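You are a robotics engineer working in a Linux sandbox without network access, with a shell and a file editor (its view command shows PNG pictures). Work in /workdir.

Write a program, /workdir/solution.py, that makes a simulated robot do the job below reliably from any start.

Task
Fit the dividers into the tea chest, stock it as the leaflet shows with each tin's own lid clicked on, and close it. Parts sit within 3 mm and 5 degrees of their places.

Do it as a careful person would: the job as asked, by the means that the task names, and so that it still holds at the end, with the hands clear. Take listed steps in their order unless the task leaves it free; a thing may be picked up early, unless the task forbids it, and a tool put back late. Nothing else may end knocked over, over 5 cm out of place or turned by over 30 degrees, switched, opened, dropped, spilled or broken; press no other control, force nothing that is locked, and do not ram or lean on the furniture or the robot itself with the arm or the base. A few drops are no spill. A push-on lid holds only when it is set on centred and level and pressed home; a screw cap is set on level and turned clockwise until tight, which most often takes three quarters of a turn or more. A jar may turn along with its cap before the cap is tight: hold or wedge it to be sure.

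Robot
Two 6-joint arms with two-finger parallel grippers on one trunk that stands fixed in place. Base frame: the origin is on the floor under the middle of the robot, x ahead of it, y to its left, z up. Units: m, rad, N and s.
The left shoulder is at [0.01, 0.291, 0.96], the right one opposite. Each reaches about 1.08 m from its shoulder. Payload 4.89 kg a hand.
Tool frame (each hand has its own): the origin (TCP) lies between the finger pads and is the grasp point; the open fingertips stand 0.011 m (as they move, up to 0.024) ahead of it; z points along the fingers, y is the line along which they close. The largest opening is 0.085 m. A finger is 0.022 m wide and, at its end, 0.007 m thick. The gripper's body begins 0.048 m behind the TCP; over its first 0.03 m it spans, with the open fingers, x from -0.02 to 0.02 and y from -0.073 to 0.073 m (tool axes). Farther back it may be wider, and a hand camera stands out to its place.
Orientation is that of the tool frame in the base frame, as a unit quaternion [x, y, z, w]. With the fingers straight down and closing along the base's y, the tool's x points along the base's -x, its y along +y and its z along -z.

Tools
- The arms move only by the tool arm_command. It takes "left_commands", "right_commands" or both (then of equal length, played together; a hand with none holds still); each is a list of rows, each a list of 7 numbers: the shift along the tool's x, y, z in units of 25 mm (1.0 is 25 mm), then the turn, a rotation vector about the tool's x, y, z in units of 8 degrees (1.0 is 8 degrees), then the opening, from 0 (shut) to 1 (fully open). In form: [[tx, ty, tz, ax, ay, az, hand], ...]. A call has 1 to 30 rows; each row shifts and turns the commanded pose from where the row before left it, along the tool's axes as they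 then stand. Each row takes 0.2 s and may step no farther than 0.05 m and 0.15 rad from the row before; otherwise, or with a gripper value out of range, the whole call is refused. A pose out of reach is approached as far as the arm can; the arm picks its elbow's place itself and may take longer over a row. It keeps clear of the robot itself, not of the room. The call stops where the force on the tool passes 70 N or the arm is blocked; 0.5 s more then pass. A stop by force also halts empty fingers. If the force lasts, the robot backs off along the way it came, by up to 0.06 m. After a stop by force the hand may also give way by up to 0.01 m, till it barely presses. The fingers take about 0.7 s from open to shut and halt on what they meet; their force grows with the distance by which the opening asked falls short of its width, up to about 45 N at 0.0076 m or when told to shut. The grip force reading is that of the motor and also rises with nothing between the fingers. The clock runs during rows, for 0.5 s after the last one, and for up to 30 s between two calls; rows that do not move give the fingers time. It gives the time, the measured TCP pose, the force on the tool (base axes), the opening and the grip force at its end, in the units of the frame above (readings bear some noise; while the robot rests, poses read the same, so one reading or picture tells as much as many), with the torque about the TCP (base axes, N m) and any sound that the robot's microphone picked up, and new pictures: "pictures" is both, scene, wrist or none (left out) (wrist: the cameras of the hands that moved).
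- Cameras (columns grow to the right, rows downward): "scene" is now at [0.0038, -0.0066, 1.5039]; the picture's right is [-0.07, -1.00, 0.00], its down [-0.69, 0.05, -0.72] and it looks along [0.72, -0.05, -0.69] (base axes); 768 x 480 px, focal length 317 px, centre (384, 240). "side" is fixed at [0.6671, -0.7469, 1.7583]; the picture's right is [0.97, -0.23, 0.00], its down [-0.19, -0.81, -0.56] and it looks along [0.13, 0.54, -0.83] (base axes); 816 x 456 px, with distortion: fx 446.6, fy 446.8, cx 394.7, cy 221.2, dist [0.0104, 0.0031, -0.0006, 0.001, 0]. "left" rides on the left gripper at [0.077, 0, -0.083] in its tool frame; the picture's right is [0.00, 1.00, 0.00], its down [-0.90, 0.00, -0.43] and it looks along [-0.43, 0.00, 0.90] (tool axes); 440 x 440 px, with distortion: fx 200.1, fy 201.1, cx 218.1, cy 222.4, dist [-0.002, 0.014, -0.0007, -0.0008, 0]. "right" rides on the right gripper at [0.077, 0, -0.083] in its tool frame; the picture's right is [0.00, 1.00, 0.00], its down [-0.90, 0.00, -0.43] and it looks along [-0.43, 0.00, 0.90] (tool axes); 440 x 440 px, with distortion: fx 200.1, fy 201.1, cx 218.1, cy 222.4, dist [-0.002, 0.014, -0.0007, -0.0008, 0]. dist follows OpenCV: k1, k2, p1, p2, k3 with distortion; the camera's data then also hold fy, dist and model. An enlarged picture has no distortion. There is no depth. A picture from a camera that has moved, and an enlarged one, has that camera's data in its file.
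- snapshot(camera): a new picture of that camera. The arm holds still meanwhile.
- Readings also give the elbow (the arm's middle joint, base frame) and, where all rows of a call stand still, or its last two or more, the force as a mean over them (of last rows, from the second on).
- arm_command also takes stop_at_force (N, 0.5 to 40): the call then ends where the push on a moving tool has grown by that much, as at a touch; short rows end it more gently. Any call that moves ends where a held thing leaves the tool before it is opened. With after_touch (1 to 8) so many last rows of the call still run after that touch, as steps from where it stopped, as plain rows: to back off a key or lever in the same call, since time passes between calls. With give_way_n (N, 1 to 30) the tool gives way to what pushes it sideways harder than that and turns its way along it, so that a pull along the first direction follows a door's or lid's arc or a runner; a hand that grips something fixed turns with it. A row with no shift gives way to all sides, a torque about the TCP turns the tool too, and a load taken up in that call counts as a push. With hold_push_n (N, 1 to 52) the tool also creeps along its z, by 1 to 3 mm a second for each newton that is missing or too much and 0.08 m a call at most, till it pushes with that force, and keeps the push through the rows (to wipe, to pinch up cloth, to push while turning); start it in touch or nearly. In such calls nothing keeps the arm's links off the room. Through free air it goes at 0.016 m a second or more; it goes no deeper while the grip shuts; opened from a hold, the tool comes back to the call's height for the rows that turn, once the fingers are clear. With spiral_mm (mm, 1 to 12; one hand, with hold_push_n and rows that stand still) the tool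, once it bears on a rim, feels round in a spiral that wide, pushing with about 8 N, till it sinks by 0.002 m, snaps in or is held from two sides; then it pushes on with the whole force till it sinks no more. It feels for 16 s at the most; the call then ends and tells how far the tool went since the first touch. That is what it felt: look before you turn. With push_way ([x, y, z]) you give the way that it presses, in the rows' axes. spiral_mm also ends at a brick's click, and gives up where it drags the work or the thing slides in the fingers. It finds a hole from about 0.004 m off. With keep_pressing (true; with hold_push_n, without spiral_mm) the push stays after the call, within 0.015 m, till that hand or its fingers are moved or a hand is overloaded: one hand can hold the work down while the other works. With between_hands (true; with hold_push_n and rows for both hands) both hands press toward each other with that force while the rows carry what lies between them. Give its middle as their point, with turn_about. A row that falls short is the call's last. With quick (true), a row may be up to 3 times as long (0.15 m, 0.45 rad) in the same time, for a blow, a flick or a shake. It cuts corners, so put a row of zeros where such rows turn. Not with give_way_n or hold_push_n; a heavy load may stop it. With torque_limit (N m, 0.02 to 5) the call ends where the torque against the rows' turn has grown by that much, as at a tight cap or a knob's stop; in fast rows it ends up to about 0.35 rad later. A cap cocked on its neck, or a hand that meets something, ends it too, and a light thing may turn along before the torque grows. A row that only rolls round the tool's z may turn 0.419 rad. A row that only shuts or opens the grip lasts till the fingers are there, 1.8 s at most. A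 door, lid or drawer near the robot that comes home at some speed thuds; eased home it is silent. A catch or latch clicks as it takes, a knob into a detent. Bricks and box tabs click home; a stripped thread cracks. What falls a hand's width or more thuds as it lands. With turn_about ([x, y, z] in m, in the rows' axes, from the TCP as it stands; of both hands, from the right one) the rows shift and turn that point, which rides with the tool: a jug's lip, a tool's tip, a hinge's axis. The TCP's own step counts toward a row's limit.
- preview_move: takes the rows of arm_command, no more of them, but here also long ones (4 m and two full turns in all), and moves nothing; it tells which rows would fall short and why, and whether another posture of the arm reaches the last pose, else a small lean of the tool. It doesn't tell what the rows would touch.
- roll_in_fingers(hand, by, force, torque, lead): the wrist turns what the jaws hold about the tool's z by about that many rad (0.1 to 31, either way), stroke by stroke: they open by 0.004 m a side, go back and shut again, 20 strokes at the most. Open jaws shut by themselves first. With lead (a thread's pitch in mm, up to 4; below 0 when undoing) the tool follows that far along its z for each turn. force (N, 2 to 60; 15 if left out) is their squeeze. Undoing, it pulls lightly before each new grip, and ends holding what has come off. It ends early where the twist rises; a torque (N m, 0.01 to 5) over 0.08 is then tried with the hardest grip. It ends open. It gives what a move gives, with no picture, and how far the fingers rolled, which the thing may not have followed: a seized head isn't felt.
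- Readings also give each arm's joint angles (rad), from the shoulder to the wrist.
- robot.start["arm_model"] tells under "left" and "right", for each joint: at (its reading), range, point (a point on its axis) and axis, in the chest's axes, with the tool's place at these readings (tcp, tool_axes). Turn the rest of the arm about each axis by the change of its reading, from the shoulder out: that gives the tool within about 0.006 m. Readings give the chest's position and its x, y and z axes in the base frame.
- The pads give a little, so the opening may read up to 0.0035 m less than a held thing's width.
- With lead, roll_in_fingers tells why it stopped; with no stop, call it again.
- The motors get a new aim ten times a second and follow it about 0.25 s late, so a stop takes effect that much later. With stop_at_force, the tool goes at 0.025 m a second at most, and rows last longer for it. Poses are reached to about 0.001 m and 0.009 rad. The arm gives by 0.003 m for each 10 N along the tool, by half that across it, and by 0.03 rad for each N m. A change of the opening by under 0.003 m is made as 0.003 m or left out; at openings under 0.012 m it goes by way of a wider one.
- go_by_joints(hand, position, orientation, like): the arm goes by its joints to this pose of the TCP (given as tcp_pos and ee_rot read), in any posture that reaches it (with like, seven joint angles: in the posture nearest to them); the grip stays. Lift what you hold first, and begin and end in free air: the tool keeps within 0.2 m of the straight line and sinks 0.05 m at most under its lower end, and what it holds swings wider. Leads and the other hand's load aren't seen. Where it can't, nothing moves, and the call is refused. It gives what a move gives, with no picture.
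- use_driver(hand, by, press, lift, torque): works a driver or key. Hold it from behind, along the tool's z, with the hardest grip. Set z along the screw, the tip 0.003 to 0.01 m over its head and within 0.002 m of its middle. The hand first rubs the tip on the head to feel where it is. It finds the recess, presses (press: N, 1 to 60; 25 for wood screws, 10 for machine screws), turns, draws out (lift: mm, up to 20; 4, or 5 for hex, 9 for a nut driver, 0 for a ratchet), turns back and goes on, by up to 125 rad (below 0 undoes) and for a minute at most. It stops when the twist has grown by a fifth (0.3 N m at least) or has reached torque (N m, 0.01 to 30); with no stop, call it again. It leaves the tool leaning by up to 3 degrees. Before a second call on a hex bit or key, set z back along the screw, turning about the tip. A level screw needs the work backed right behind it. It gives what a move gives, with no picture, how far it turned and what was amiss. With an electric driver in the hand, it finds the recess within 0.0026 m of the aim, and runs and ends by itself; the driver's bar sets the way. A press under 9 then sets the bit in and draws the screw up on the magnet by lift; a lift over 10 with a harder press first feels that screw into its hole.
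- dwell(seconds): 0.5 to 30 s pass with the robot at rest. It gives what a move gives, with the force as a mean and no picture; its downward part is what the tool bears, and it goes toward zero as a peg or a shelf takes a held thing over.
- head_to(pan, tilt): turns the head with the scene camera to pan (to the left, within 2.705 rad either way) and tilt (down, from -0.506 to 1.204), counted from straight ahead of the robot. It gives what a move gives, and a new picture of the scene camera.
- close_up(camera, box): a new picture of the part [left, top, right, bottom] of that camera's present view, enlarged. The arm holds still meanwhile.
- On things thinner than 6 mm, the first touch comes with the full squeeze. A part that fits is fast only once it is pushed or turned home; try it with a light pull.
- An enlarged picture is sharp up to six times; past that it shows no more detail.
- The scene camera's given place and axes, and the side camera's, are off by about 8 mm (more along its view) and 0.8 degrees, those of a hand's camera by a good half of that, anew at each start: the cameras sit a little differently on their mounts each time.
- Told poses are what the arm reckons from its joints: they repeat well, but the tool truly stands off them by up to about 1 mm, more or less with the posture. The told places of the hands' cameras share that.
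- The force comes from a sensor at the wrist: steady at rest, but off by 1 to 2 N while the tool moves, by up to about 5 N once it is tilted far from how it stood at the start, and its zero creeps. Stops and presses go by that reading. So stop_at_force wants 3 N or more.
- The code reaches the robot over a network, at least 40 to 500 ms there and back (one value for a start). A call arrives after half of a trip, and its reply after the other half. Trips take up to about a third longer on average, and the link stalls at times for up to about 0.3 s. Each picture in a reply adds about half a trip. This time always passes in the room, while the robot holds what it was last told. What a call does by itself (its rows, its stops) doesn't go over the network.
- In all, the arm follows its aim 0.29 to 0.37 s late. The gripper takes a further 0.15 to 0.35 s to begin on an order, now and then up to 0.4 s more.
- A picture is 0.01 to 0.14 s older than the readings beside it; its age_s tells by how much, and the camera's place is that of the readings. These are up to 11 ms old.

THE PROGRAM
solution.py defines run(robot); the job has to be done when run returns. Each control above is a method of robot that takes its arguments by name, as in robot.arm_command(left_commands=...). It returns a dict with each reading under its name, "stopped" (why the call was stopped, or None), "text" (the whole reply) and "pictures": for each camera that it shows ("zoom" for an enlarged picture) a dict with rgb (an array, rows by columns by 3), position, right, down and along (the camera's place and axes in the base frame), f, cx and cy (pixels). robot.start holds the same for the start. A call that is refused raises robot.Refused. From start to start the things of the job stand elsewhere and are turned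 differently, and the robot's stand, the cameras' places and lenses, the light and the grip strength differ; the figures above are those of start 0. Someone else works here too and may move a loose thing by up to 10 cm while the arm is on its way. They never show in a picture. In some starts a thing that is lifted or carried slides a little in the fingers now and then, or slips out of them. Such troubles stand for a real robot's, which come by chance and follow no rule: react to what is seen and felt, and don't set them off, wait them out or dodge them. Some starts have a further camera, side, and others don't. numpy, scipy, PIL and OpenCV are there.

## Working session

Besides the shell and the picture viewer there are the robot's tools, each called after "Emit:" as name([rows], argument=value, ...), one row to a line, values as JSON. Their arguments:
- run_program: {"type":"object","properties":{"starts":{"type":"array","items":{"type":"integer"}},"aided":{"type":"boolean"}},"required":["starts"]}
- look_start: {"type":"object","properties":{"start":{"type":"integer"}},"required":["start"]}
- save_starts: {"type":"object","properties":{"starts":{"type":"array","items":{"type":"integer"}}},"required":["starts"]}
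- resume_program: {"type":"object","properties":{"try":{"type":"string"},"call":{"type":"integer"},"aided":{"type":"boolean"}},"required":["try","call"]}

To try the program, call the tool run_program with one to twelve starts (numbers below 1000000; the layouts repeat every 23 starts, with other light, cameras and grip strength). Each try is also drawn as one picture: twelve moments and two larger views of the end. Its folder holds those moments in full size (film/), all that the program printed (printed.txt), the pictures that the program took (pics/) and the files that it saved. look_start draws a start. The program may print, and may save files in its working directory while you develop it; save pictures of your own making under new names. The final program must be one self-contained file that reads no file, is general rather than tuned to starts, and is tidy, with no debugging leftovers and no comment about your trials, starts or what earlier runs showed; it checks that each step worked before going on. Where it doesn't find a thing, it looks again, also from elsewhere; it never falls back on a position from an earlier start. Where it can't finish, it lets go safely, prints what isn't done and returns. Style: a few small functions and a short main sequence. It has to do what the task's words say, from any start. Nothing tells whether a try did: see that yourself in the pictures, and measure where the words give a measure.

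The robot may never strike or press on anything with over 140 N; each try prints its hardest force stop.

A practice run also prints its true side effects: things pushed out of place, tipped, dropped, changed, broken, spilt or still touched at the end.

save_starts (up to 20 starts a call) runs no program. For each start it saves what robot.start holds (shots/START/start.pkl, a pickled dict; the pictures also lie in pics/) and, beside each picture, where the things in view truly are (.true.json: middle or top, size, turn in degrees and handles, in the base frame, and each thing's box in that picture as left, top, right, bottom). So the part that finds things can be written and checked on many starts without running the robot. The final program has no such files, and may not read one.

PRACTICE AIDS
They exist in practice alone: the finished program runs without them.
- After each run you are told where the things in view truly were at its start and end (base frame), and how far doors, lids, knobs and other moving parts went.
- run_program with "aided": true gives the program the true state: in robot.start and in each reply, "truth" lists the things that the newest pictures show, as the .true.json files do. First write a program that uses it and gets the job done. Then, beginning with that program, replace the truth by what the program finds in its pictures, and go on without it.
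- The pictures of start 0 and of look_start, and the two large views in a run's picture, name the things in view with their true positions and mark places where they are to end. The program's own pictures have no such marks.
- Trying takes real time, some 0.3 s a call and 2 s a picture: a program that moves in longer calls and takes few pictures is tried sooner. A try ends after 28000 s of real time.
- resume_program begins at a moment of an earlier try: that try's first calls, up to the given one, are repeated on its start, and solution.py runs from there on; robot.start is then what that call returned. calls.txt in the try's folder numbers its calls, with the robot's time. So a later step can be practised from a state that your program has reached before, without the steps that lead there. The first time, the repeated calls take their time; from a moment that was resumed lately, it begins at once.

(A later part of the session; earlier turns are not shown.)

```bash
cd /workdir && cat src/p3*.py
```

```text
# ---------------------------------------------------------------- seeing

# Colours against the table's, in logarithms: red - green, blue - green, brightness.
PALETTE = {'table': [(0, 0, 0), (0, 0, -0.4)],
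           'white': [(-0.07, 0.13, 0.85), (-0.07, 0.14, 0.45), (-0.05, 0.09, 0.1)],
           'dark': [(-0.06, 0.12, -1.0), (0.03, 0.08, -1.3)],
           'wood': [(0.24, -0.11, -0.45), (0.24, -0.11, -0.9), (0.36, -0.32, -0.85), (0.37, -0.3, -1.4)],
           'tan': [(0.12, -0.2, 0.1), (0.13, -0.23, -0.25), (0.15, -0.26, -0.65)],
           'tea': [(0.11, 0.07, -0.75), (-0.17, -0.22, -0.65)],
           'red': [(1.05, -0.03, -0.85), (0.9, 0.12, -0.45), (0.55, 0.03, -0.55)],
           'yellow': [(0.12, -1.15, -0.25), (0.1, -0.75, -0.2)],
           'green': [(-0.62, -0.35, -0.65), (-0.37, -0.17, -0.3)],
           'blue': [(-0.5, 0.69, -0.55), (-0.25, 0.5, -0.5)],
           'orange': [(0.54, -0.74, -0.4), (0.47, -0.48, -0.1), (0.32, -0.22, 0.15)],
           'teal': [(-0.85, 0.19, -0.4), (-0.48, 0.13, -0.45), (-0.27, 0.07, -0.55)],
           'purple': [(0.26, 0.74, -0.35), (0.15, 0.45, -0.35)]}
COLOURS = list(PALETTE)


def camera_pose(picture):
    axes = np.array([picture[name] for name in ('right', 'down', 'along')]).T
    return pose(1000 * np.asarray(picture['position']) - TABLE_TOP, Rotation.from_matrix(axes).as_rotvec())


def colour_shares(shades):
    """How likely each colour of the palette is, for pixels given against the table's colour."""
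    red, green, blue = np.moveaxis(np.log(shades + 0.1), -1, 0)
    a, b, light = red - green, blue - green, (red + green + blue) / 3 - 0.1
    likelihoods = []
    for samples in PALETTE.values():
        total = 0
        for a0, b0, light0 in samples:
            depth = np.hypot(a0, b0)
            c, s = np.float32((a0 / depth, b0 / depth) if depth else (1, 0))
            along, across = np.float32((0.03 + 0.15 * depth, 0.03 + 0.06 * depth))
            miss = ((c * a + s * b - float(depth)) / along) ** 2 + ((c * b - s * a) / across) ** 2
            total = total + (1 + (miss + ((light - light0) / 0.28) ** 2) / 8) ** -5.5 / (along * across)
        likelihoods.append(total)
    return np.array(likelihoods) / np.sum(likelihoods, 0)


class View:
    """A picture with its camera, and the parts of the hand that may be in the way."""

    def __init__(self, picture, eye, blockers=()):
        self.eye, self.told, self.blockers = eye, camera_pose(picture), list(blockers)
        self.f, self.centre = picture['f'], np.array([picture['cx'], picture['cy']]) - 0.5
        self.rgb = np.asarray(picture['rgb'], np.float32)
        self.size = np.array(self.rgb.shape[1::-1])
        self.tones = cv2.GaussianBlur(self.rgb, (0, 0), 0.8)
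        self.shares = None

    @property
    def pose(self):
        return self.told @ self.eye.error

    def project(self, points):
        q = (points - self.pose[:3, 3]) @ self.pose[:3, :3]
        return self.f * q[..., :2] / np.maximum(q[..., 2:], 1) + self.centre

    def inside(self, pixels, border=0):
        return ((pixels >= border) & (pixels <= self.size - 1 - border)).all(-1)

    def onto(self, pixels, height):
        """Where the pixels' rays meet a level plane."""
        rays = np.column_stack([(pixels - self.centre) / self.f, np.ones(len(pixels))]) @ self.pose[:3, :3].T
        return self.pose[:3, 3] + rays * ((height - self.pose[2, 3]) / np.minimum(rays[:, 2], -1e-3))[:, None]

    def share(self, colour):
        if self.shares is None:
            self.shares = colour_shares(cv2.GaussianBlur(self.rgb, (0, 0), 1) / self.eye.table)
        return self.shares[COLOURS.index(colour)]

    def evidence(self, colour, others):
        """1 where the colour shows, -1 on the bare table, a little under 0 where something else does."""
        if colour == 'tea':
            return sum(map(self.share, ('tea', 'wood', 'tan', 'dark'))) - 0.3 - 0.7 * self.share('table')
        taken = np.zeros(self.rgb.shape[:2], np.uint8)
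        for thing in others:
            for part in thing.shape.parts if thing.colour == colour else thing.shape.shows.get(colour, []):
                pixels = np.clip(self.project(carried(thing.pose, part.corners)), -9999, 9999)
                cv2.fillConvexPoly(taken, cv2.convexHull(pixels.astype(np.int32)), 1)
        taken = cv2.dilate(taken, np.ones((5, 5)))
        return 1.3 * self.share(colour) * (1 - taken) - 0.3 - 0.7 * self.share('table')

    def hidden(self, points, things, grow):
        """Which points lie behind the things or the hand."""
        hidden = np.zeros(len(points), bool)
        for thing in list(things) + self.blockers:
            local = carried(inv(thing.pose), np.vstack([self.pose[:3, 3], points]))
            for part in thing.shape.parts:
                hidden |= part.hides(local[0], local[1:], grow)
        return hidden


class Eye:
    """A camera on the head or on a hand, with its mounting error and the table's colour as it sees it."""

    def __init__(self, robot, name, arm=None):
        self.robot, self.name, self.arm, self.picture = robot, name, arm, robot.start['pictures'][name]
        self.mount = inv(arm.pose) @ camera_pose(self.picture) if arm else None
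        self.error, self.table, self.trust = np.eye(4), None, 1 if arm else 0.1

    def look(self, points, blockers=()):
        """A picture enlarged around the points."""
        camera = self.arm.pose @ self.mount if self.arm else camera_pose(self.picture)
        q = carried(inv(camera @ self.error), points)
        size = np.array(self.picture['rgb'].shape[1::-1])
        pixels = q[:, :2] / np.maximum(q[:, 2:], 10) * self.picture['f'] + (self.picture['cx'], self.picture['cy'])
        low, high = np.clip(pixels.min(0), 0, size), np.clip(pixels.max(0), 0, size)
        half = np.clip(((high - low) / size).max(), 1 / 6, 1) * size / 2
        middle = np.clip((low + high) / 2, half, size - half)
        reply = self.robot.close_up(camera=self.name, box=[round(v) for v in (*(middle - half), *(middle + half))])
        return View(reply['pictures']['zoom'], self, blockers)


def pick(image, pixels):
    """The image between its pixels; 0 outside it."""
    flat = pixels.reshape(-1, 2).astype(np.float32)
    maps = np.resize(flat, (len(flat) // 1000 + 1, 1000, 2))
    values = cv2.remap(image, maps, None, cv2.INTER_LINEAR).reshape(-1, *image.shape[2:])
    return values[:len(flat)].reshape(pixels.shape[:-1] + image.shape[2:])


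def freedom(shape, shifts=(1, 1, 0), turns=(0, 0, 1), axes=np.eye(4)):
    """The ways a thing may move, as a matrix that maps unit steps to shifts and turns of about 1 mm."""
    R, none = axes[:3, :3], np.zeros((3, 3))
    return np.block([[R * shifts, none], [none, R * turns / shape.radius]])


def nudged(T, twist):
    """Poses shifted, and turned about their own origins, in the table's axes."""
    moved = pose(turn=twist[..., 3:]) @ T
    moved[..., :3, 3] = T[..., :3, 3] + twist[..., :3]
    return moved


def shift(shape, A, B):
    """Roughly how far a thing's points move between two poses."""
    distance, angle = gap(A, B)
    return distance + 0.6 * shape.radius * angle * DEG


def colour_fit(thing, views, others, at=None):
    """A function that scores poses by the area of the right colour that they cover, and gives the area in view.

    With a pose at, what the other things would hide there is left out.
    """
    shape, layers = thing.shape, []
    for view in views:
        free = True if at is None else ~view.hidden(carried(at, shape.skin), others, 0)
        layers += [(view, free & (shape.paint == paint), view.evidence(paint or thing.colour, others if at is None else []))
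                   for paint in np.unique(shape.paint) if (free & (shape.paint == paint)).any()]

    def score(T):
        total, seen = 0, 0
        for view, chosen, evidence in layers:
            eye = (inv(T) @ view.pose)[..., None, :3, 3]
            areas = np.maximum((unit(eye - shape.skin[chosen]) * shape.areas[chosen]).sum(-1), 0)
            pixels = view.project(carried(T, shape.skin[chosen]))
            total, seen = total + (areas * pick(evidence, pixels)).sum(-1), seen + (areas * view.inside(pixels)).sum(-1)
        return total, seen
    return score


def climb(score, seeds, ways, stride, finest=0.5):
    """Improves the best seeds by random steps that shrink; gives the best pose and its score."""
    poses, scores = seeds, np.concatenate([score(some) for some in np.array_split(seeds, 1 + len(seeds) // 700)])
    for count, size in zip(np.geomspace(30, 3, 12).astype(int), np.geomspace(stride, finest, 12)):
        poses = poses[np.argsort(-scores)[:count]]
        twists = size * RANDOM.standard_normal((len(poses), 240 // len(poses), 6)) @ ways.T
        twists[:, 0] = 0
        tries = nudged(poses[:, None], twists)
        results = score(tries)
        poses, scores = tries[np.arange(len(poses)), results.argmax(1)], results.max(1)
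    return poses[scores.argmax()], scores.max()


class Edges:
    """Points on a thing's edges at pose T, with the picture's contrast within reach (mm) across them."""

    def __init__(self, view, thing, T, others, reach):
        eye = (inv(T) @ view.pose)[:3, 3]
        points, tangents = map(np.concatenate, zip(*(part.contours(eye) for part in thing.shape.outline)))
        world = carried(T, points)
        pixels = view.project(world)
        keep = view.inside(pixels, 6) & ~view.hidden(world, others, 1)
        keep &= ~np.any([part.hides(eye, points, -0.3) for part in thing.shape.parts], 0)
        self.view, self.points, self.pixels = view, points[keep], pixels[keep]
        self.scales = ((world[keep] - view.pose[:3, 3]) @ view.pose[:3, 2]) / view.f
        along = unit(view.project(carried(T, self.points + tangents[keep])) - self.pixels)
        self.normals = along[:, ::-1] * (1, -1)
        self.span = int(min(reach / self.scales.min(initial=9), 60)) + 4
        strips = self.pixels[:, None, None] + np.arange(-4, 5, 2)[:, None] * along[:, None, None] \
            + np.arange(-self.span, self.span + 1)[:, None, None] * self.normals[:, None, None]
        tones = pick(view.tones, strips).mean(2)
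        contrast = length(np.diff(tones, axis=1)) / (25 + tones.mean((1, 2)))[:, None]
        before, peak, after = contrast[:, :-2], contrast[:, 1:-1], contrast[:, 2:]
        apex = (after - before) / np.maximum(4 * peak - 2 * after - 2 * before, 1e-6)
        self.places = np.arange(1.5 - self.span, self.span - 1) + np.clip(apex, -0.5, 0.5)
        self.peaks = np.where((peak >= before) & (peak > after), peak ** 2 / (peak ** 2 + 0.06 ** 2), 0)
        self.ridges = gaussian_filter1d(self.peaks, max(1, 0.6 / self.scales.min(initial=9)), mode='constant')

    def offsets(self, T):
        return ((self.view.project(carried(T, self.points)) - self.pixels) * self.normals).sum(-1)

    def score(self, T):
        column = np.clip(np.rint(self.offsets(T) + self.span - 1.5), 0, 2 * self.span - 3).astype(int)
        return self.ridges[np.arange(len(self.points)), column].sum(-1)

    def misses(self, T, spread):
        """How far (mm) each point is from the edge it fits best, and how well it does."""
        misses = (self.offsets(T)[:, None] - self.places) * self.scales[:, None]
        worth = self.peaks * np.exp(-0.5 * misses ** 2 / (spread ** 2 + 0.25 * self.scales[:, None] ** 2))
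        best = np.arange(len(misses)), worth.argmax(1)
        return misses[best], worth[best]

    def rates(self, T):
        """How the misses change with a twist of the thing."""
        C, world = self.view.pose, carried(T, self.points)
        q = (world - C[:3, 3]) @ C[:3, :3]
        g = np.column_stack([self.normals, -(self.normals * q[:, :2]).sum(1) / q[:, 2]]) @ C[:3, :3].T
        return np.hstack([g, np.cross(world - T[:3, 3], g)])


def adjust(T, edges, ways):
    """Moves the pose till the edges agree best."""
    for spread in (1.5, 1, 0.7, 0.5, 0.4, 0.4):
        normal, pull = np.eye(6), np.zeros(6)
        for e in edges:
            (misses, weights), rates = e.misses(T, spread), e.rates(T) @ ways
            weighted = rates.T * weights * e.view.eye.trust
            normal, pull = normal + weighted @ rates, pull - weighted @ misses
        T = nudged(T, ways @ np.linalg.solve(normal, pull))
    return T


def refine(thing, T, views, others, ways, reach=4):
    """Fits the pose to the edges in the views; gives it and how well the edges then agree (0 to 1)."""
    if reach:
        edges = [Edges(view, thing, T, others, 2 * reach) for view in views]
        seeds = nudged(T, np.linspace(0, 0.6 * reach, 600)[:, None] * RANDOM.standard_normal((600, 6)) @ ways.T)
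        start = T
        T, _ = climb(lambda U: sum(e.score(U) for e in edges) - 0.1 * shift(thing.shape, start, U), seeds, ways, reach / 3, 0.15)
    edges = [Edges(view, thing, T, others, 3) for view in views]
    T = adjust(T, edges, ways)
    agreement = np.concatenate([e.misses(T, 0.5)[1] for e in edges])
    return T, agreement.sum() / max(len(agreement), 30)


def solve_mounts(T, sightings):
    """Finds the cameras' mounting errors and the chest's pose from where each view saw it; gives the worst miss too."""
    eyes = list({id(view.eye): view.eye for view, _ in sightings}.values())
    play = np.array([6, 6, 10, 0.01, 0.01, 0.01])
    seen = [carried(inv(view.pose) @ U, BOX.corners) for view, U in sightings]

    def misses(x):
        chest = nudged(T, np.array([x[0], x[1], 0, 0, 0, x[2] / 100]))
        errors = [pose(e[:3], e[3:]) for e in x[3:].reshape(-1, 6) * play]
        return np.array([carried(inv(view.told @ errors[eyes.index(view.eye)]) @ chest, BOX.corners) - corners
                         for (view, _), corners in zip(sightings, seen)]), chest, errors

    x = least_squares(lambda x: np.r_[misses(x)[0].ravel(), 0.5 * x[3:]], np.zeros(3 + 6 * len(eyes))).x
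    left, chest, errors = misses(x)
    for eye, error in zip(eyes, errors):
        eye.error = error
    return chest, length(left).mean(1).max()


def search(thing, views, others, allowed, rest):
    """The pose, lying as rest does, that fits the thing's colour best; None where the colour does not show."""
    fit, seeds = colour_fit(thing, views, others), []
    for view in views:
        pixels = np.argwhere(view.evidence(thing.colour, others) > 0.4)[:, ::-1]
        if len(pixels) > 10:
            places = view.onto(RANDOM.choice(pixels, 20000), (rest @ pose(thing.shape.skin.mean(0)))[2, 3]) * (1, 1, 0)
            seeds += list(places[allowed(places)][:int(25 * thing.shape.radius) // len(views)])
    if not seeds:
        return None
    seeds = pose(seeds) @ spin(Z, RANDOM.uniform(0, 360, len(seeds))) @ rest
    return climb(lambda T: fit(T)[0] - 1e6 * ~allowed(T[..., :3, 3]), seeds, freedom(thing.shape), 4 + thing.shape.radius / 8)[0]


def search_freely(thing, views, others, allowed, rest):
    """Like search, for a thing that may lean or lie on others; it takes views from several sides."""
    shape, fit, points = thing.shape, colour_fit(thing, views, others), [np.zeros((0, 3))]
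    evidence = [view.evidence(thing.colour, others) for view in views]
    for view, image in zip(views, evidence):
        if len(pixels := np.argwhere(image > 0.4)[:, ::-1]) > 10:
            points.append(view.onto(RANDOM.choice(pixels, 6000), RANDOM.uniform(0, 125, 6000)))
    points = np.concatenate(points)
    points = points[allowed(points)]
    if len(points) < 20:
        return None
    support = sum(pick(image, view.project(points)) for view, image in zip(views, evidence))
    points = RANDOM.choice(points[np.argsort(-support)[:len(points) // 6]], 3000)
    seeds = spin(Z, RANDOM.uniform(0, 360, 3000)) @ pose(turn=RANDOM.normal(0, (0.45, min(0.45, 20 / shape.radius), 0), (3000, 3))) @ rest
    seeds = pose(points) @ seeds @ pose(-RANDOM.choice(shape.skin, 3000) * 0.8)

    def score(T):
        sunk = np.maximum(-carried(T, shape.corners)[..., 2].min(-1), 0)
        return fit(T)[0] - 100 * sunk
    ways = freedom(shape, (1, 1, 1), (1, 1, 1))
    best = climb(score, seeds, ways, 3 + shape.radius / 12, 1)[0]
    return climb(score, nudged(best, RANDOM.normal(0, 3, (300, 6)) @ ways.T), ways, 2, 0.3)[0]


@dataclass
class Sighting:
    """A pose with the share of its outline that has the right colour, and the agreement of its edges."""
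    pose: np.ndarray
    fill: float
    edges: float

    @property
    def worth(self):
        return self.fill + self.edges

    @property
    def sure(self):
        return self.fill > 0.2 and self.edges > 0.35


def sighting(thing, T, views, others, ways, reach=4):
    T, edges = refine(thing, T, views, others, ways, reach)
    score, area = colour_fit(thing, views, others, T)(T)
    return Sighting(T, score / max(area, 100), edges)


def mark_votes(thing, views, others):
    """For the thing's pose and its flips: whether the marks show where they then would be; 0 where out of sight."""
    on, beside, facing = thing.shape.marks
    votes = np.zeros(1 + len(thing.shape.flips))
    for i, T in enumerate([thing.pose] + [thing.pose @ flip for flip in thing.shape.flips]):
        for view in views:
            spots = carried(T, np.stack([on, beside]))
            pixels, slant = view.project(spots), unit(view.pose[:3, 3] - spots[0]) @ T[:3, :3] @ facing
            seen = (slant > 0.1) & (view.inside(pixels, 2) & ~view.hidden(spots.reshape(-1, 3), others, 2).reshape(2, -1)).all(0)
            marked, plain = np.log(pick(view.tones, pixels) + 8)
            votes[i] += (seen * np.minimum(3 * slant, 1) * np.clip(length(marked - plain) / 0.22 - 1, -1, 1)).mean()
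    return votes
```

```bash
cd /workdir && cat src/p4*.py src/p5*.py
```

```text
# ---------------------------------------------------------------- the arms

FULL_OPENING, CLEARANCE = 85.0, 14
HAND_BODY = [((-22, 22), (-75, 75), (-90, -48)),      # knuckles
             ((-45, 45), (-45, 45), (-200, -80)),     # body
             ((40, 102), (-26, 26), (-125, -78)),     # camera
             ((-59, -40), (-20, 20), (-127, -79))]    # plug
BODY_POINTS = np.concatenate([shell(*box, 13) for box in HAND_BODY])
JOINT_BALL = 62 * unit(shell((-1, 1), (-1, 1), (-1, 0), 0.5))


def fingertip(width):
    """How far the fingertips stand ahead of the TCP at this opening."""
    return np.sqrt(57.5 ** 2 - (width / 2 - 5.6) ** 2) - 33


def finger_boxes(width):
    """Pad, backing and link of both fingers, in the tool frame."""
    y, z = width / 2, fingertip(width)
    one = [((-11, 11), (y, y + 7), (z - 37, z)), ((-7, 7), (y + 7, y + 12.5), (z - 45, z - 7)),
           ((-19, 19), (y, y + 35), (-60, z - 42))]
    return one + [(xs, (-ys[1], -ys[0]), zs) for xs, ys, zs in one]


def hand_points(width):
    fingers = [shell(*box, 9 if i % 3 == 2 else 3.7) for i, box in enumerate(finger_boxes(width))]
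    return np.concatenate(fingers + [BODY_POINTS])


def hand_edges(width):
    """Few points that stand for the hand where it comes from above: the edges of its boxes."""
    points = []
    for i, box in enumerate(finger_boxes(width) + HAND_BODY):
        every = shell(*box, 4 if i in (0, 1, 3, 4) else 13)
        on_edge = ((every == every.min(0)) | (every == every.max(0))).sum(1) >= 2
        points.append(every[on_edge & (every[:, 2] > box[2][1] - (15 if i < 6 else 45))])
    return np.concatenate(points)


@lru_cache
def hand_shape(width):
    return Shape([Part(np.ptp(box, axis=1), np.mean(box, axis=1)) for box in finger_boxes(width) + HAND_BODY[:2]], 99)


class Ground:
    """A height map of the things on the table, each grown sideways by a margin."""
    LOW, HIGH = np.array([400, -800]), np.array([1350, 900])

    def __init__(self, things, margin):
        self.cell = 0.5 if margin < 4 else 2.0
        self.heights = np.zeros(((self.HIGH - self.LOW) / self.cell).astype(int)[::-1], np.float32)
        solids = [carried(t.pose, part.corners) for t in things for part in t.shape.parts]
        for corners in sorted(solids, key=lambda c: c[:, 2].max()):
            outline = cv2.convexHull(np.rint(16 * (corners[:, :2] - self.LOW) / self.cell).astype(np.int32))
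            top = float(corners[:, 2].max())
            cv2.fillConvexPoly(self.heights, outline, top, shift=4)
            cv2.polylines(self.heights, [outline], True, top, max(1, round(2 * margin / self.cell)), shift=4)

    def cells(self, points):
        cell = np.rint((np.clip(points[..., :2], self.LOW, self.HIGH - 2) - self.LOW) / self.cell).astype(int)
        return cell[..., 1], cell[..., 0]

    def at(self, points):
        return self.heights[self.cells(points)]

    def lack(self, points):
        """How far each set of points has to rise to be clear."""
        return (self.at(points) - points[..., 2]).max(-1)


def sweep(A, B, turns=0, via=(0, 0, 0), spacing=8):
    """Closely spaced poses from A to B: a turn about the vertical and a tilt, on a line bent by via."""
    D = B[:3, :3] @ A[:3, :3].T
    yaw = np.arctan2(D[1, 0] - D[0, 1], D[0, 0] + D[1, 1]) + 2 * np.pi * turns
    tilt = Rotation.from_matrix(pose(turn=-yaw * Z)[:3, :3] @ D).as_rotvec()
    a, b = A[:3, 3], B[:3, 3]
    n = max((length(b - a) + 2 * length(via)) / spacing, (abs(yaw) + length(tilt)) / 0.03, 1)
    t = np.linspace(0, 1, int(n) + 2)[:, None]
    path = pose(turn=t * yaw * Z) @ pose(turn=t * tilt) @ A
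    path[:, :3, 3] = a + t * (b - a) + np.sin(np.pi * t) * via
    return path


class Arm:
    """One UR5e arm with its gripper."""

    def __init__(self, robot, side):
        self.robot, self.side, self.reading = robot, side, robot.start
        self.mirror = np.array([1, -1 if side == 'left' else 1, 1])
        self.base = 1000 * np.add(robot.start['chest position'], robot.start['arm_model'][side]['point'][0]) - TABLE_TOP
        self.home = pose(self.base + (400, -90 * self.mirror[1], 130)) @ DOWN
        self.width, self.load, self.grip, self.snaps = FULL_OPENING, None, None, 0
        self.aim, self.eye = self.pose, Eye(robot, side, self)

    @property
    def pose(self):
        return pose(1000 * np.array(self.reading[self.side + '_tcp_pos']) - TABLE_TOP,
                    Rotation.from_quat(self.reading[self.side + '_ee_rot']).as_rotvec())

    @property
    def opening(self):
        return 1000 * self.reading[self.side + '_opening']

    @property
    def hand(self):
        return Thing('hand', hand_shape(max(0, round(self.opening))), pose=self.pose)

    def posture(self, T):
        """For tool poses: the strain (inf out of reach), the wrist's roll and the places of its last joints."""
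        x, z = T[..., :3, 0] * self.mirror, T[..., :3, 2] * self.mirror
        wrist = (T[..., :3, 3] - self.base) * self.mirror - 242 * z
        pan = np.arctan2(wrist[..., 1], wrist[..., 0]) - np.arcsin(134 / np.maximum(length(wrist[..., :2]), 135))
        aside = np.stack([-np.sin(pan), np.cos(pan), 0 * pan], -1)
        back = unit(np.cross(aside, z))
        forearm = wrist + 100 * back - 134 * aside
        roll = np.arctan2((np.cross(back, x) * z).sum(-1), (back * x).sum(-1))
        reach = length(forearm)
        able = (reach < 812) & (reach > 230) & (abs(roll) < 2.9) & (abs((aside * z).sum(-1)) < 0.95)
        strain = (np.maximum(reach - 785, 0) / 20) ** 2 + 3 * np.maximum(abs(roll) - 2.5, 0)
        joints = np.stack([wrist, wrist + 100 * back, forearm, 0.87 * forearm], -2)
        return np.where(able, strain, np.inf), roll, joints * self.mirror + self.base

    def lack(self, ground, T, points):
        """How far tool poses have to rise till these points of the tool and the wrist are clear."""
        balls = self.posture(T)[2][..., None, :] + JOINT_BALL
        return np.maximum(ground.lack(carried(T, points)), ground.lack(balls).max(-1))

    def route(self, start, goal, ground, points):
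        """The cheapest way up, across and down, as legs of poses; None where there is none."""
        inward = unit((self.base - (start + goal)[:3, 3] / 2) * (1, 1, 0))
        best, least = None, np.inf
        for bend in (0, 60, 150):
            for turns in (0, 1, -1):
                path = sweep(start, goal, turns, bend * inward)
                if abs(np.diff(self.posture(path)[1])).max() > 1:
                    continue
                lift = np.maximum(self.lack(ground, path, points) + CLEARANCE, 0)
                path = raised(path, lift.max())
                cost = 3 * lift.max() + bend + len(path) + 10 * self.posture(path)[0].max()
                if cost < least:
                    best, least = [sweep(start, path[0]), path, sweep(path[-1], goal)], cost
        return best

    def send(self, rows, **options):
        self.reading = self.robot.arm_command(**{self.side + '_commands': rows}, **options)
        distance, angle = gap(self.pose, self.aim)
        if self.reading['stopped'] or 'hold_push_n' in options or distance > 1.6 or angle > 0.8:
            self.aim = self.pose
        self.snaps += any('heard' in line and 'snap' in line for line in self.reading['text'].splitlines())
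        if self.load:
            self.load.pose = self.pose @ self.grip
            if 'left the tool' in (self.reading['stopped'] or ''):
                slipped, self.load = self.load, None
                raise Trouble(f'the {slipped.name} slipped out')
        return self.reading['stopped']

    def still(self, count):
        return [[0.0] * 6 + [float(self.width / FULL_OPENING)]] * count

    def follow(self, legs, step=40, **options):
        """Moves along the legs, pausing at their ends; gives the reason where it was stopped."""
        stations = []
        for leg in legs:
            moved = length(np.diff(leg[:, :3, 3], axis=0)).max() / step
            turned = length(turn_between(leg[:-1], leg[1:])).max() / 0.12
            if (len(leg) - 1) * max(moved, turned) > 0.002:
                stride = max(1, int(1 / max(moved, turned)))
                stations += list(leg[stride:-1:stride]) + [leg[-1]] * 2
        for first in range(0, len(stations), 29):
            poses = np.array([self.aim] + stations[first:first + 29])
            shifts = (inv(poses[:-1]) @ poses[1:])[:, :3, 3] / 25
            turns = turn_between(poses[:-1], poses[1:]) / (8 * DEG)
            rows = np.column_stack([shifts, turns, np.full(len(turns), self.width / FULL_OPENING)]).tolist()
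            self.aim = poses[-1]
            if stopped := self.send(rows + self.still(1), **options):
                return stopped
        return None

    def go(self, goal):
        self.follow_through([sweep(self.aim, goal)])

    def follow_through(self, legs):
        if stopped := self.follow(legs):
            raise Trouble(stopped)

    def feel(self, goal, force):
        """Goes slowly toward the goal till it touches something; gives how far short it ended."""
        stopped = self.follow([sweep(self.aim, goal, spacing=3)], step=3, stop_at_force=force)
        if stopped and 'as much as was asked' not in stopped:
            raise Trouble(stopped)
        return gap(self.pose, goal)[0]

    def set_width(self, width):
        self.width = float(np.clip(width, 0, FULL_OPENING))
        self.send(self.still(4))

    def outline(self):
        """Points on the hand and on what it holds, in the tool frame."""
        points = hand_points(max(self.opening, self.width, 0))
        if self.load:
            edges = np.concatenate([part.edges for part in self.load.shape.parts] + [self.load.shape.skin])
            points = np.concatenate([points, carried(self.grip, edges)])
        return points

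    def ground(self, things):
        return Ground([thing for thing in things if thing is not self.load], 10)

    def above(self, T, things):
        """The pose drawn upward, in the plane between the jaws, till it is clear of the things."""
        way = unit(Z - T[2, 1] * T[:3, 1])
        poses = pose(np.outer(np.arange(0, 240, 3), way)) @ T
        clear = self.lack(self.ground(things), poses, self.outline()) <= -CLEARANCE
        return poses[clear.argmax() if clear.any() else -1]

    def travel(self, goal, things):
        """Goes over the things to the goal."""
        legs = self.route(self.aim, goal, self.ground(things), self.outline())
        if legs is None:
            raise Trouble(f'no way for the {self.side} arm')
        self.follow_through(legs)

    def aims(self, target):
        """Tool poses at the target in many orientations, and a cost that is low for upright ones."""
        outward = np.arctan2(*(target - self.base)[1::-1]) / DEG
        swing, lean, yaw = grid(np.arange(-90, 91, 30), np.arange(0, 61, 6), np.arange(0, 360, 15)).T
        return pose(target) @ spin(Z, outward + swing) @ spin(Y, -lean) @ spin(Z, yaw) @ DOWN, lean / 20 + abs(swing) / 200

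    def viewpoint(self, target, distance, things, liking=lambda T: 0):
        """A tool pose from which the hand's camera sees the target clear of the fingers."""
        T, cost = self.aims(target)
        T = T @ pose(-self.eye.mount[:3, 3] - distance * unit(Z - 0.14 * X))
        cost += self.posture(T)[0] + liking(T)
        cost[lacks(self, T, cost, self.ground(things), [FULL_OPENING]) > -20] = np.inf
        if not np.isfinite(cost.min()):
            raise Trouble(f'no viewpoint for the {self.side} arm')
        return T[np.argmin(cost)]


# ---------------------------------------------------------------- the bench

WORK_AREA = grid((560, 1150), (-640, 700), (0, 80))
LID_MARKS = [(-21, 3), (-5, -1), (11, -5), (27, -9)]                    # on the leaflet, step 5
CARTON_MARKS = [(107, -8), (123.5, -12), (140, -16), (156, -20)]        # step 6


class Bench:
    """The arms, the cameras and what is known of the things on the table."""

    def __init__(self, robot):
        self.robot, self.head, self.arms = robot, Eye(robot, 'scene'), [Arm(robot, 'left'), Arm(robot, 'right')]
        self.chest, self.leaflet = Thing('tea chest', CHEST, 'wood'), Thing('leaflet', LEAFLET, 'white')
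        self.cover, self.rack = Thing('tea chest lid', COVER, 'wood'), Thing('rack', Shape([RACK_BASE]), 'wood')
        self.dividers = [Thing('long divider', LONG, 'tan', host=self.rack)]
        self.dividers += [Thing(f'short divider {n}', SHORT, 'tan', host=self.rack) for n in (1, 2, 3)]
        self.cartons = {c: Thing(f'{c} tea bag carton', CARTON, c) for c in CARTON_COLOURS}
        self.tins = {c: Thing(f'{c} tea tin', TIN, c) for c in TIN_COLOURS}
        self.lids = {c: Thing(f'{c} tin lid', LID, c) for c in TIN_COLOURS}
        self.things = [self.chest, self.leaflet, self.cover, self.rack, *self.dividers,
                       *self.cartons.values(), *self.tins.values(), *self.lids.values()]
        self.table, self.room = None, Thing('room', None)

    def known(self, *but):
        return [t for t in self.things + [self.room] if t.pose is not None and t not in but]

    def put(self, thing, T):
        """Notes the thing's new pose; what sits in it goes along."""
        for rider in self.known():
            if rider.host is thing:
                rider.pose = T @ inv(thing.pose) @ rider.pose
        thing.pose = T

    def on_table(self, points, margin=0):
        places = (points @ self.room.pose[:3, :3])[..., :2]
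        return ((places > self.table[0] + margin) & (places < self.table[1] - margin)).all(-1)

    def look(self, eye, points):
        view = eye.look(points, [arm.hand for arm in self.arms if eye.arm in (None, arm)])
        if eye.table is None:
            bare = grid(np.arange(640, 1000, 8), np.arange(-400, 500, 8), [0])
            bare = bare[view.inside(view.project(bare)) & ~view.hidden(bare, self.known(), 12)]
            eye.table = np.median(pick(view.rgb, view.project(bare)), 0)
        return view

    def look_at(self, eye, thing, margin=12):
        return self.look(eye, (thing.corners[:, None] + grid((-margin, margin), (-margin, margin), [0])).reshape(-1, 3))

    def park(self, but=None):
        for arm in self.arms:
            if arm is not but and gap(arm.pose, arm.home)[0] > 20:
                arm.travel(arm.home, self.known())

    def find_table(self):
        self.head.picture = self.robot.head_to(pan=0.04, tilt=0.62)['pictures']['scene']
        view = self.look(self.head, WORK_AREA)
        _, labels, stats, _ = cv2.connectedComponentsWithStats(cv2.erode(np.uint8(view.share('table') > 0.6), np.ones((3, 3))))
        top = np.argwhere(labels == 1 + stats[1:, cv2.CC_STAT_AREA].argmax())[:, ::-1]
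        top = view.onto(top, 0)
        self.room.pose = spin(Z, (cv2.minAreaRect(np.float32(top[:, :2]))[2] + 45) % 90 - 45)
        top = top @ self.room.pose[:3, :3]
        (near, right, _), far = top.min(0), top[:, 0].max()
        self.room.shape = room_shape(near, right, far)
        self.table = np.array([(near - 25, right - 25), (far, WORK_AREA[:, 1].max())])

    def find(self, thing, views, near=None):
        """The best sighting of the thing on the table, at its known pose or elsewhere; None where there is none."""
        others, ways = [t for t in self.known(thing) if t.host is not thing], freedom(thing.shape)
        blocked = Ground([t for t in others if t.host is None], 4)

        def allowed(points):
            close = True if near is None else length((points - near)[..., :2]) < 160
            return self.on_table(points) & close & (blocked.at(points) == 0)

        found = [] if thing.pose is None else [sighting(thing, thing.pose, views, self.known(thing), ways)]
        for _ in range(2):
            if not any(s.fill > 0.6 and s.edges > 0.5 for s in found):
                if (T := search(thing, views, others, allowed, thing.shape.rests[0])) is not None:
                    found += [sighting(thing, T, views, others, ways, reach) for reach in (4, 4 + thing.shape.radius / 6)]
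        found = [s for s in found if s.fill > 0.1 and s.edges > 0.3 and self.on_table(s.pose[:3, 3])]
        return max(found, key=lambda s: s.worth, default=None)

    def find_freely(self, thing, views):
        """The best sighting of the thing, however it lies; None where there is no sure one."""
        others, found = self.known(thing), []
        for rest in thing.shape.rests:
            if (T := search_freely(thing, views, others, self.on_table, rest)) is not None:
                found += [sighting(thing, T, views, others, freedom(thing.shape, (1, 1, 1), (1, 1, 1)), reach) for reach in (3, 7)]
        return max((s for s in found if s.sure), key=lambda s: s.worth, default=None)

    def find_rack(self, views):
        """Finds the rack by the dividers that stand in it."""
        members = [(d, slot) for d, slot in zip(self.dividers, RACK_SLOTS) if d.host is self.rack]
        whole = Thing('rack', rack_shape([(d.shape.parts[0], slot) for d, slot in members]), 'tan' if members else 'wood', self.rack.pose)
        for thing in [self.rack] + [d for d, _ in members]:
            thing.pose = None
        seen = self.find(whole, views)
        self.rack.pose = seen.pose if seen else whole.pose
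        for divider, slot in members if self.rack.pose is not None else []:
            divider.pose = self.rack.pose @ pose(slot)

    def survey(self, but=None):
        """Looks over the table with the head's camera and notes what has moved."""
        self.park()
        views = [self.look(self.head, WORK_AREA)]
        for thing in self.things:
            if thing is self.rack:
                self.find_rack(views)
            elif thing.host is None and thing is not but and (seen := self.find(thing, views)):
                if thing.pose is None or length(seen.pose[:3, 3] - thing.at) > 7:
                    self.put(thing, nearest_twin(thing, seen.pose))

    def check(self, eye, thing):
        """Looks at a thing that should be about where it was, and notes its exact pose; gives the view."""
        if thing.host is self.rack:
            view = self.look(eye, np.concatenate([t.corners for t in self.known() if t.host is self.rack]) + 15 * Z)
            self.find_rack([view])
        else:
            view = self.look_at(eye, thing, 20)
        seen = sighting(thing, thing.pose, [view], self.known(thing), freedom(thing.shape), 6)
        if not seen.sure and thing.host is None:
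            view = self.look_at(eye, thing, 130)
            seen = self.find(thing, [view, self.look_at(self.head, thing, 130)], near=thing.at)
        elif not seen.sure:
            seen = None
        if seen is None:
            raise Trouble(f'the {thing.name} is not where it was')
        self.put(thing, nearest_twin(thing, seen.pose))
        return view

    def views_around(self, place, leans, reach):
        """Pictures of the place by the nearer hand, leaning sideways by each of these shares."""
        arm = min(self.arms, key=lambda arm: length(place - arm.base))
        self.park(but=arm)
        outward, views = unit((place - arm.base) * (1, 1, 0)), []
        for lean in leans:
            sight = unit(lean * np.cross(Z, outward) + 0.15 * outward - Z)
            arm.travel(arm.viewpoint(place, 150 + reach, self.known(), lambda T: 8 * length(
                unit(place - (T @ arm.eye.mount)[:, :3, 3]) - sight) + gap(arm.pose, T)[1] / 100), self.known())
            views.append(self.look(arm.eye, place + grid((-reach, reach), (-reach, reach), [0])))
        return views

    def hints(self, thing):
        """Places where the thing's colour shows: in the head's view, then in the hands' all over the table."""
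        self.park()
        for place in [None, *grid((720, 950), (-380, -120, 140, 400), [0])]:
            views = [self.look(self.head, WORK_AREA)] if place is None else self.views_around(place, [0], 200)
            T = search(thing, views, self.known(thing), self.on_table, thing.shape.rests[0])
            if T is not None and colour_fit(thing, views, self.known(thing))(T)[0] > 0:
                yield T[:3, 3]

    def seek(self, thing, place=None):
        """Finds a thing from close by, at the place or wherever else it lies."""
        thing.pose, thing.host, reach = None, None, 80 + thing.shape.radius
        for place in chain([] if place is None else [place], self.hints(thing)):
            for _ in range(2):
                views = self.views_around(np.r_[place[:2], 30], (-0.45, 0, 0.45), reach)
                if not (seen := self.find_freely(thing, views)):
                    break
                moved, place = length((seen.pose[:3, 3] - place)[:2]), seen.pose[:3, 3]
                if moved < 70:
                    break
            if seen:
                thing.pose = seen.pose
                if thing.shape.marks:
                    votes = mark_votes(thing, views, self.known(thing))
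                    thing.pose = thing.pose @ thing.shape.flips[0] if votes[1] > votes[0] else thing.pose
                thing.host = self.chest if BOX.holds(carried(inv(self.chest.pose), place[None]) * (1, 1, 0), 0)[0] else None
                return
        raise Trouble(f'the {thing.name} is nowhere to be seen')

    def sight_chest(self, view):
        """The chest's pose as this view alone has it, with all its six freedoms."""
        others = self.known(self.chest)
        T = search(self.chest, [view], others, lambda p: length((p - self.chest.at)[..., :2]) < 130, CHEST.rests[0])
        starts = [self.chest.pose] + ([] if T is None else 2 * [nearest_twin(self.chest, T)])
        T, _ = max((refine(self.chest, T, [view], [], freedom(CHEST, (1, 1, 1), (0.1, 0.1, 0.4)), 20) for T in starts),
                   key=lambda fit: fit[1])
        T, _ = refine(self.chest, T, [view], [], freedom(CHEST, (1, 1, 1), (1, 1, 1)), 3)
        return refine(self.chest, T, [view], [], 3 * freedom(CHEST, (1, 1, 1), (1, 1, 1)), 0)

    def view_chest(self, arm, liking):
        arm.travel(arm.viewpoint(self.chest.at, 270, self.known(), liking), self.known())
        return self.look_at(arm.eye, self.chest, 25)

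    def calibrate(self):
        """Finds how the cameras really sit by looking at the chest from several sides; gives those views."""
        for _ in range(3):
            views = [self.look_at(self.head, self.chest, 40)]
            for arm in self.arms:
                views += [self.view_chest(arm, lambda T: 4 * abs(arm.posture(T)[1] - roll)) for roll in (-2.2, -0.7, 0.7, 2.2)]
                self.park()
            fits = [(view, *self.sight_chest(view)) for view in views]
            fits = [(view, T) for view, T, edges in fits if edges > 0.5]
            enough = all(sum(view.eye is eye for view, _ in fits) >= n for eye, n in
                         [(self.head, 1)] + [(arm.eye, 3) for arm in self.arms])
            if enough:
                self.chest.pose, worst = solve_mounts(self.chest.pose, fits)
                if worst < 3:
                    return views
            self.survey()
        raise Trouble('the views of the chest do not agree')

    def find_front(self, views):
        """Turns the chest's frame so that its label is on the -y side."""
        for side in (1, -1, 1, -1, None):
            front, back = mark_votes(self.chest, views, self.known(self.chest))
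            if abs(front - back) > 0.3:
                self.chest.pose = self.chest.pose @ spin(Z, 180 * (back > front))
                return
            if side:
                arm = self.arms[0]
                views.append(self.view_chest(arm, lambda T: 8 * abs(
                    unit((T @ arm.eye.mount)[:, :3, 3] - self.chest.at) @ self.chest.pose[:3, 1] - 0.7 * side)))
        raise Trouble("the chest's label does not show")

    def read_leaflet(self):
        """The colours of the tins and of the cartons, from left to right as the leaflet has them."""
        spots = grid(np.arange(-4, 5, 2), np.arange(-2, 5, 2))
        sheet = np.array([[(x + dx, y + dy, 0) for dx, dy in spots] for x, y in LID_MARKS + CARTON_MARKS])
        view = self.look_at(self.head, self.leaflet)
        self.leaflet.pose = sighting(self.leaflet, self.leaflet.pose, [view], self.known(self.leaflet), freedom(LEAFLET), 10).pose
        pixels = view.project(carried(self.leaflet.pose @ SLANT, sheet))
        rows = []
        for colours, marks in ((TIN_COLOURS, pixels[:4]), (CARTON_COLOURS, pixels[4:])):
            shares = np.array([pick(view.share(c), marks).mean(1) for c in colours]).T
            places, order = linear_sum_assignment(-shares)
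            if np.sort(shares[places, order])[1] < 0.25:
                raise Trouble('the leaflet cannot be read')
            rows.append([colours[i] for i in order])
        return rows


def nearest_twin(thing, T):
    """Of the poses that look like T, the one nearest to the thing's known pose."""
    if thing.pose is None:
        return T
    twins = T @ thing.shape.twins
    return twins[length(turn_between(thing.pose, twins)).argmin()]
```

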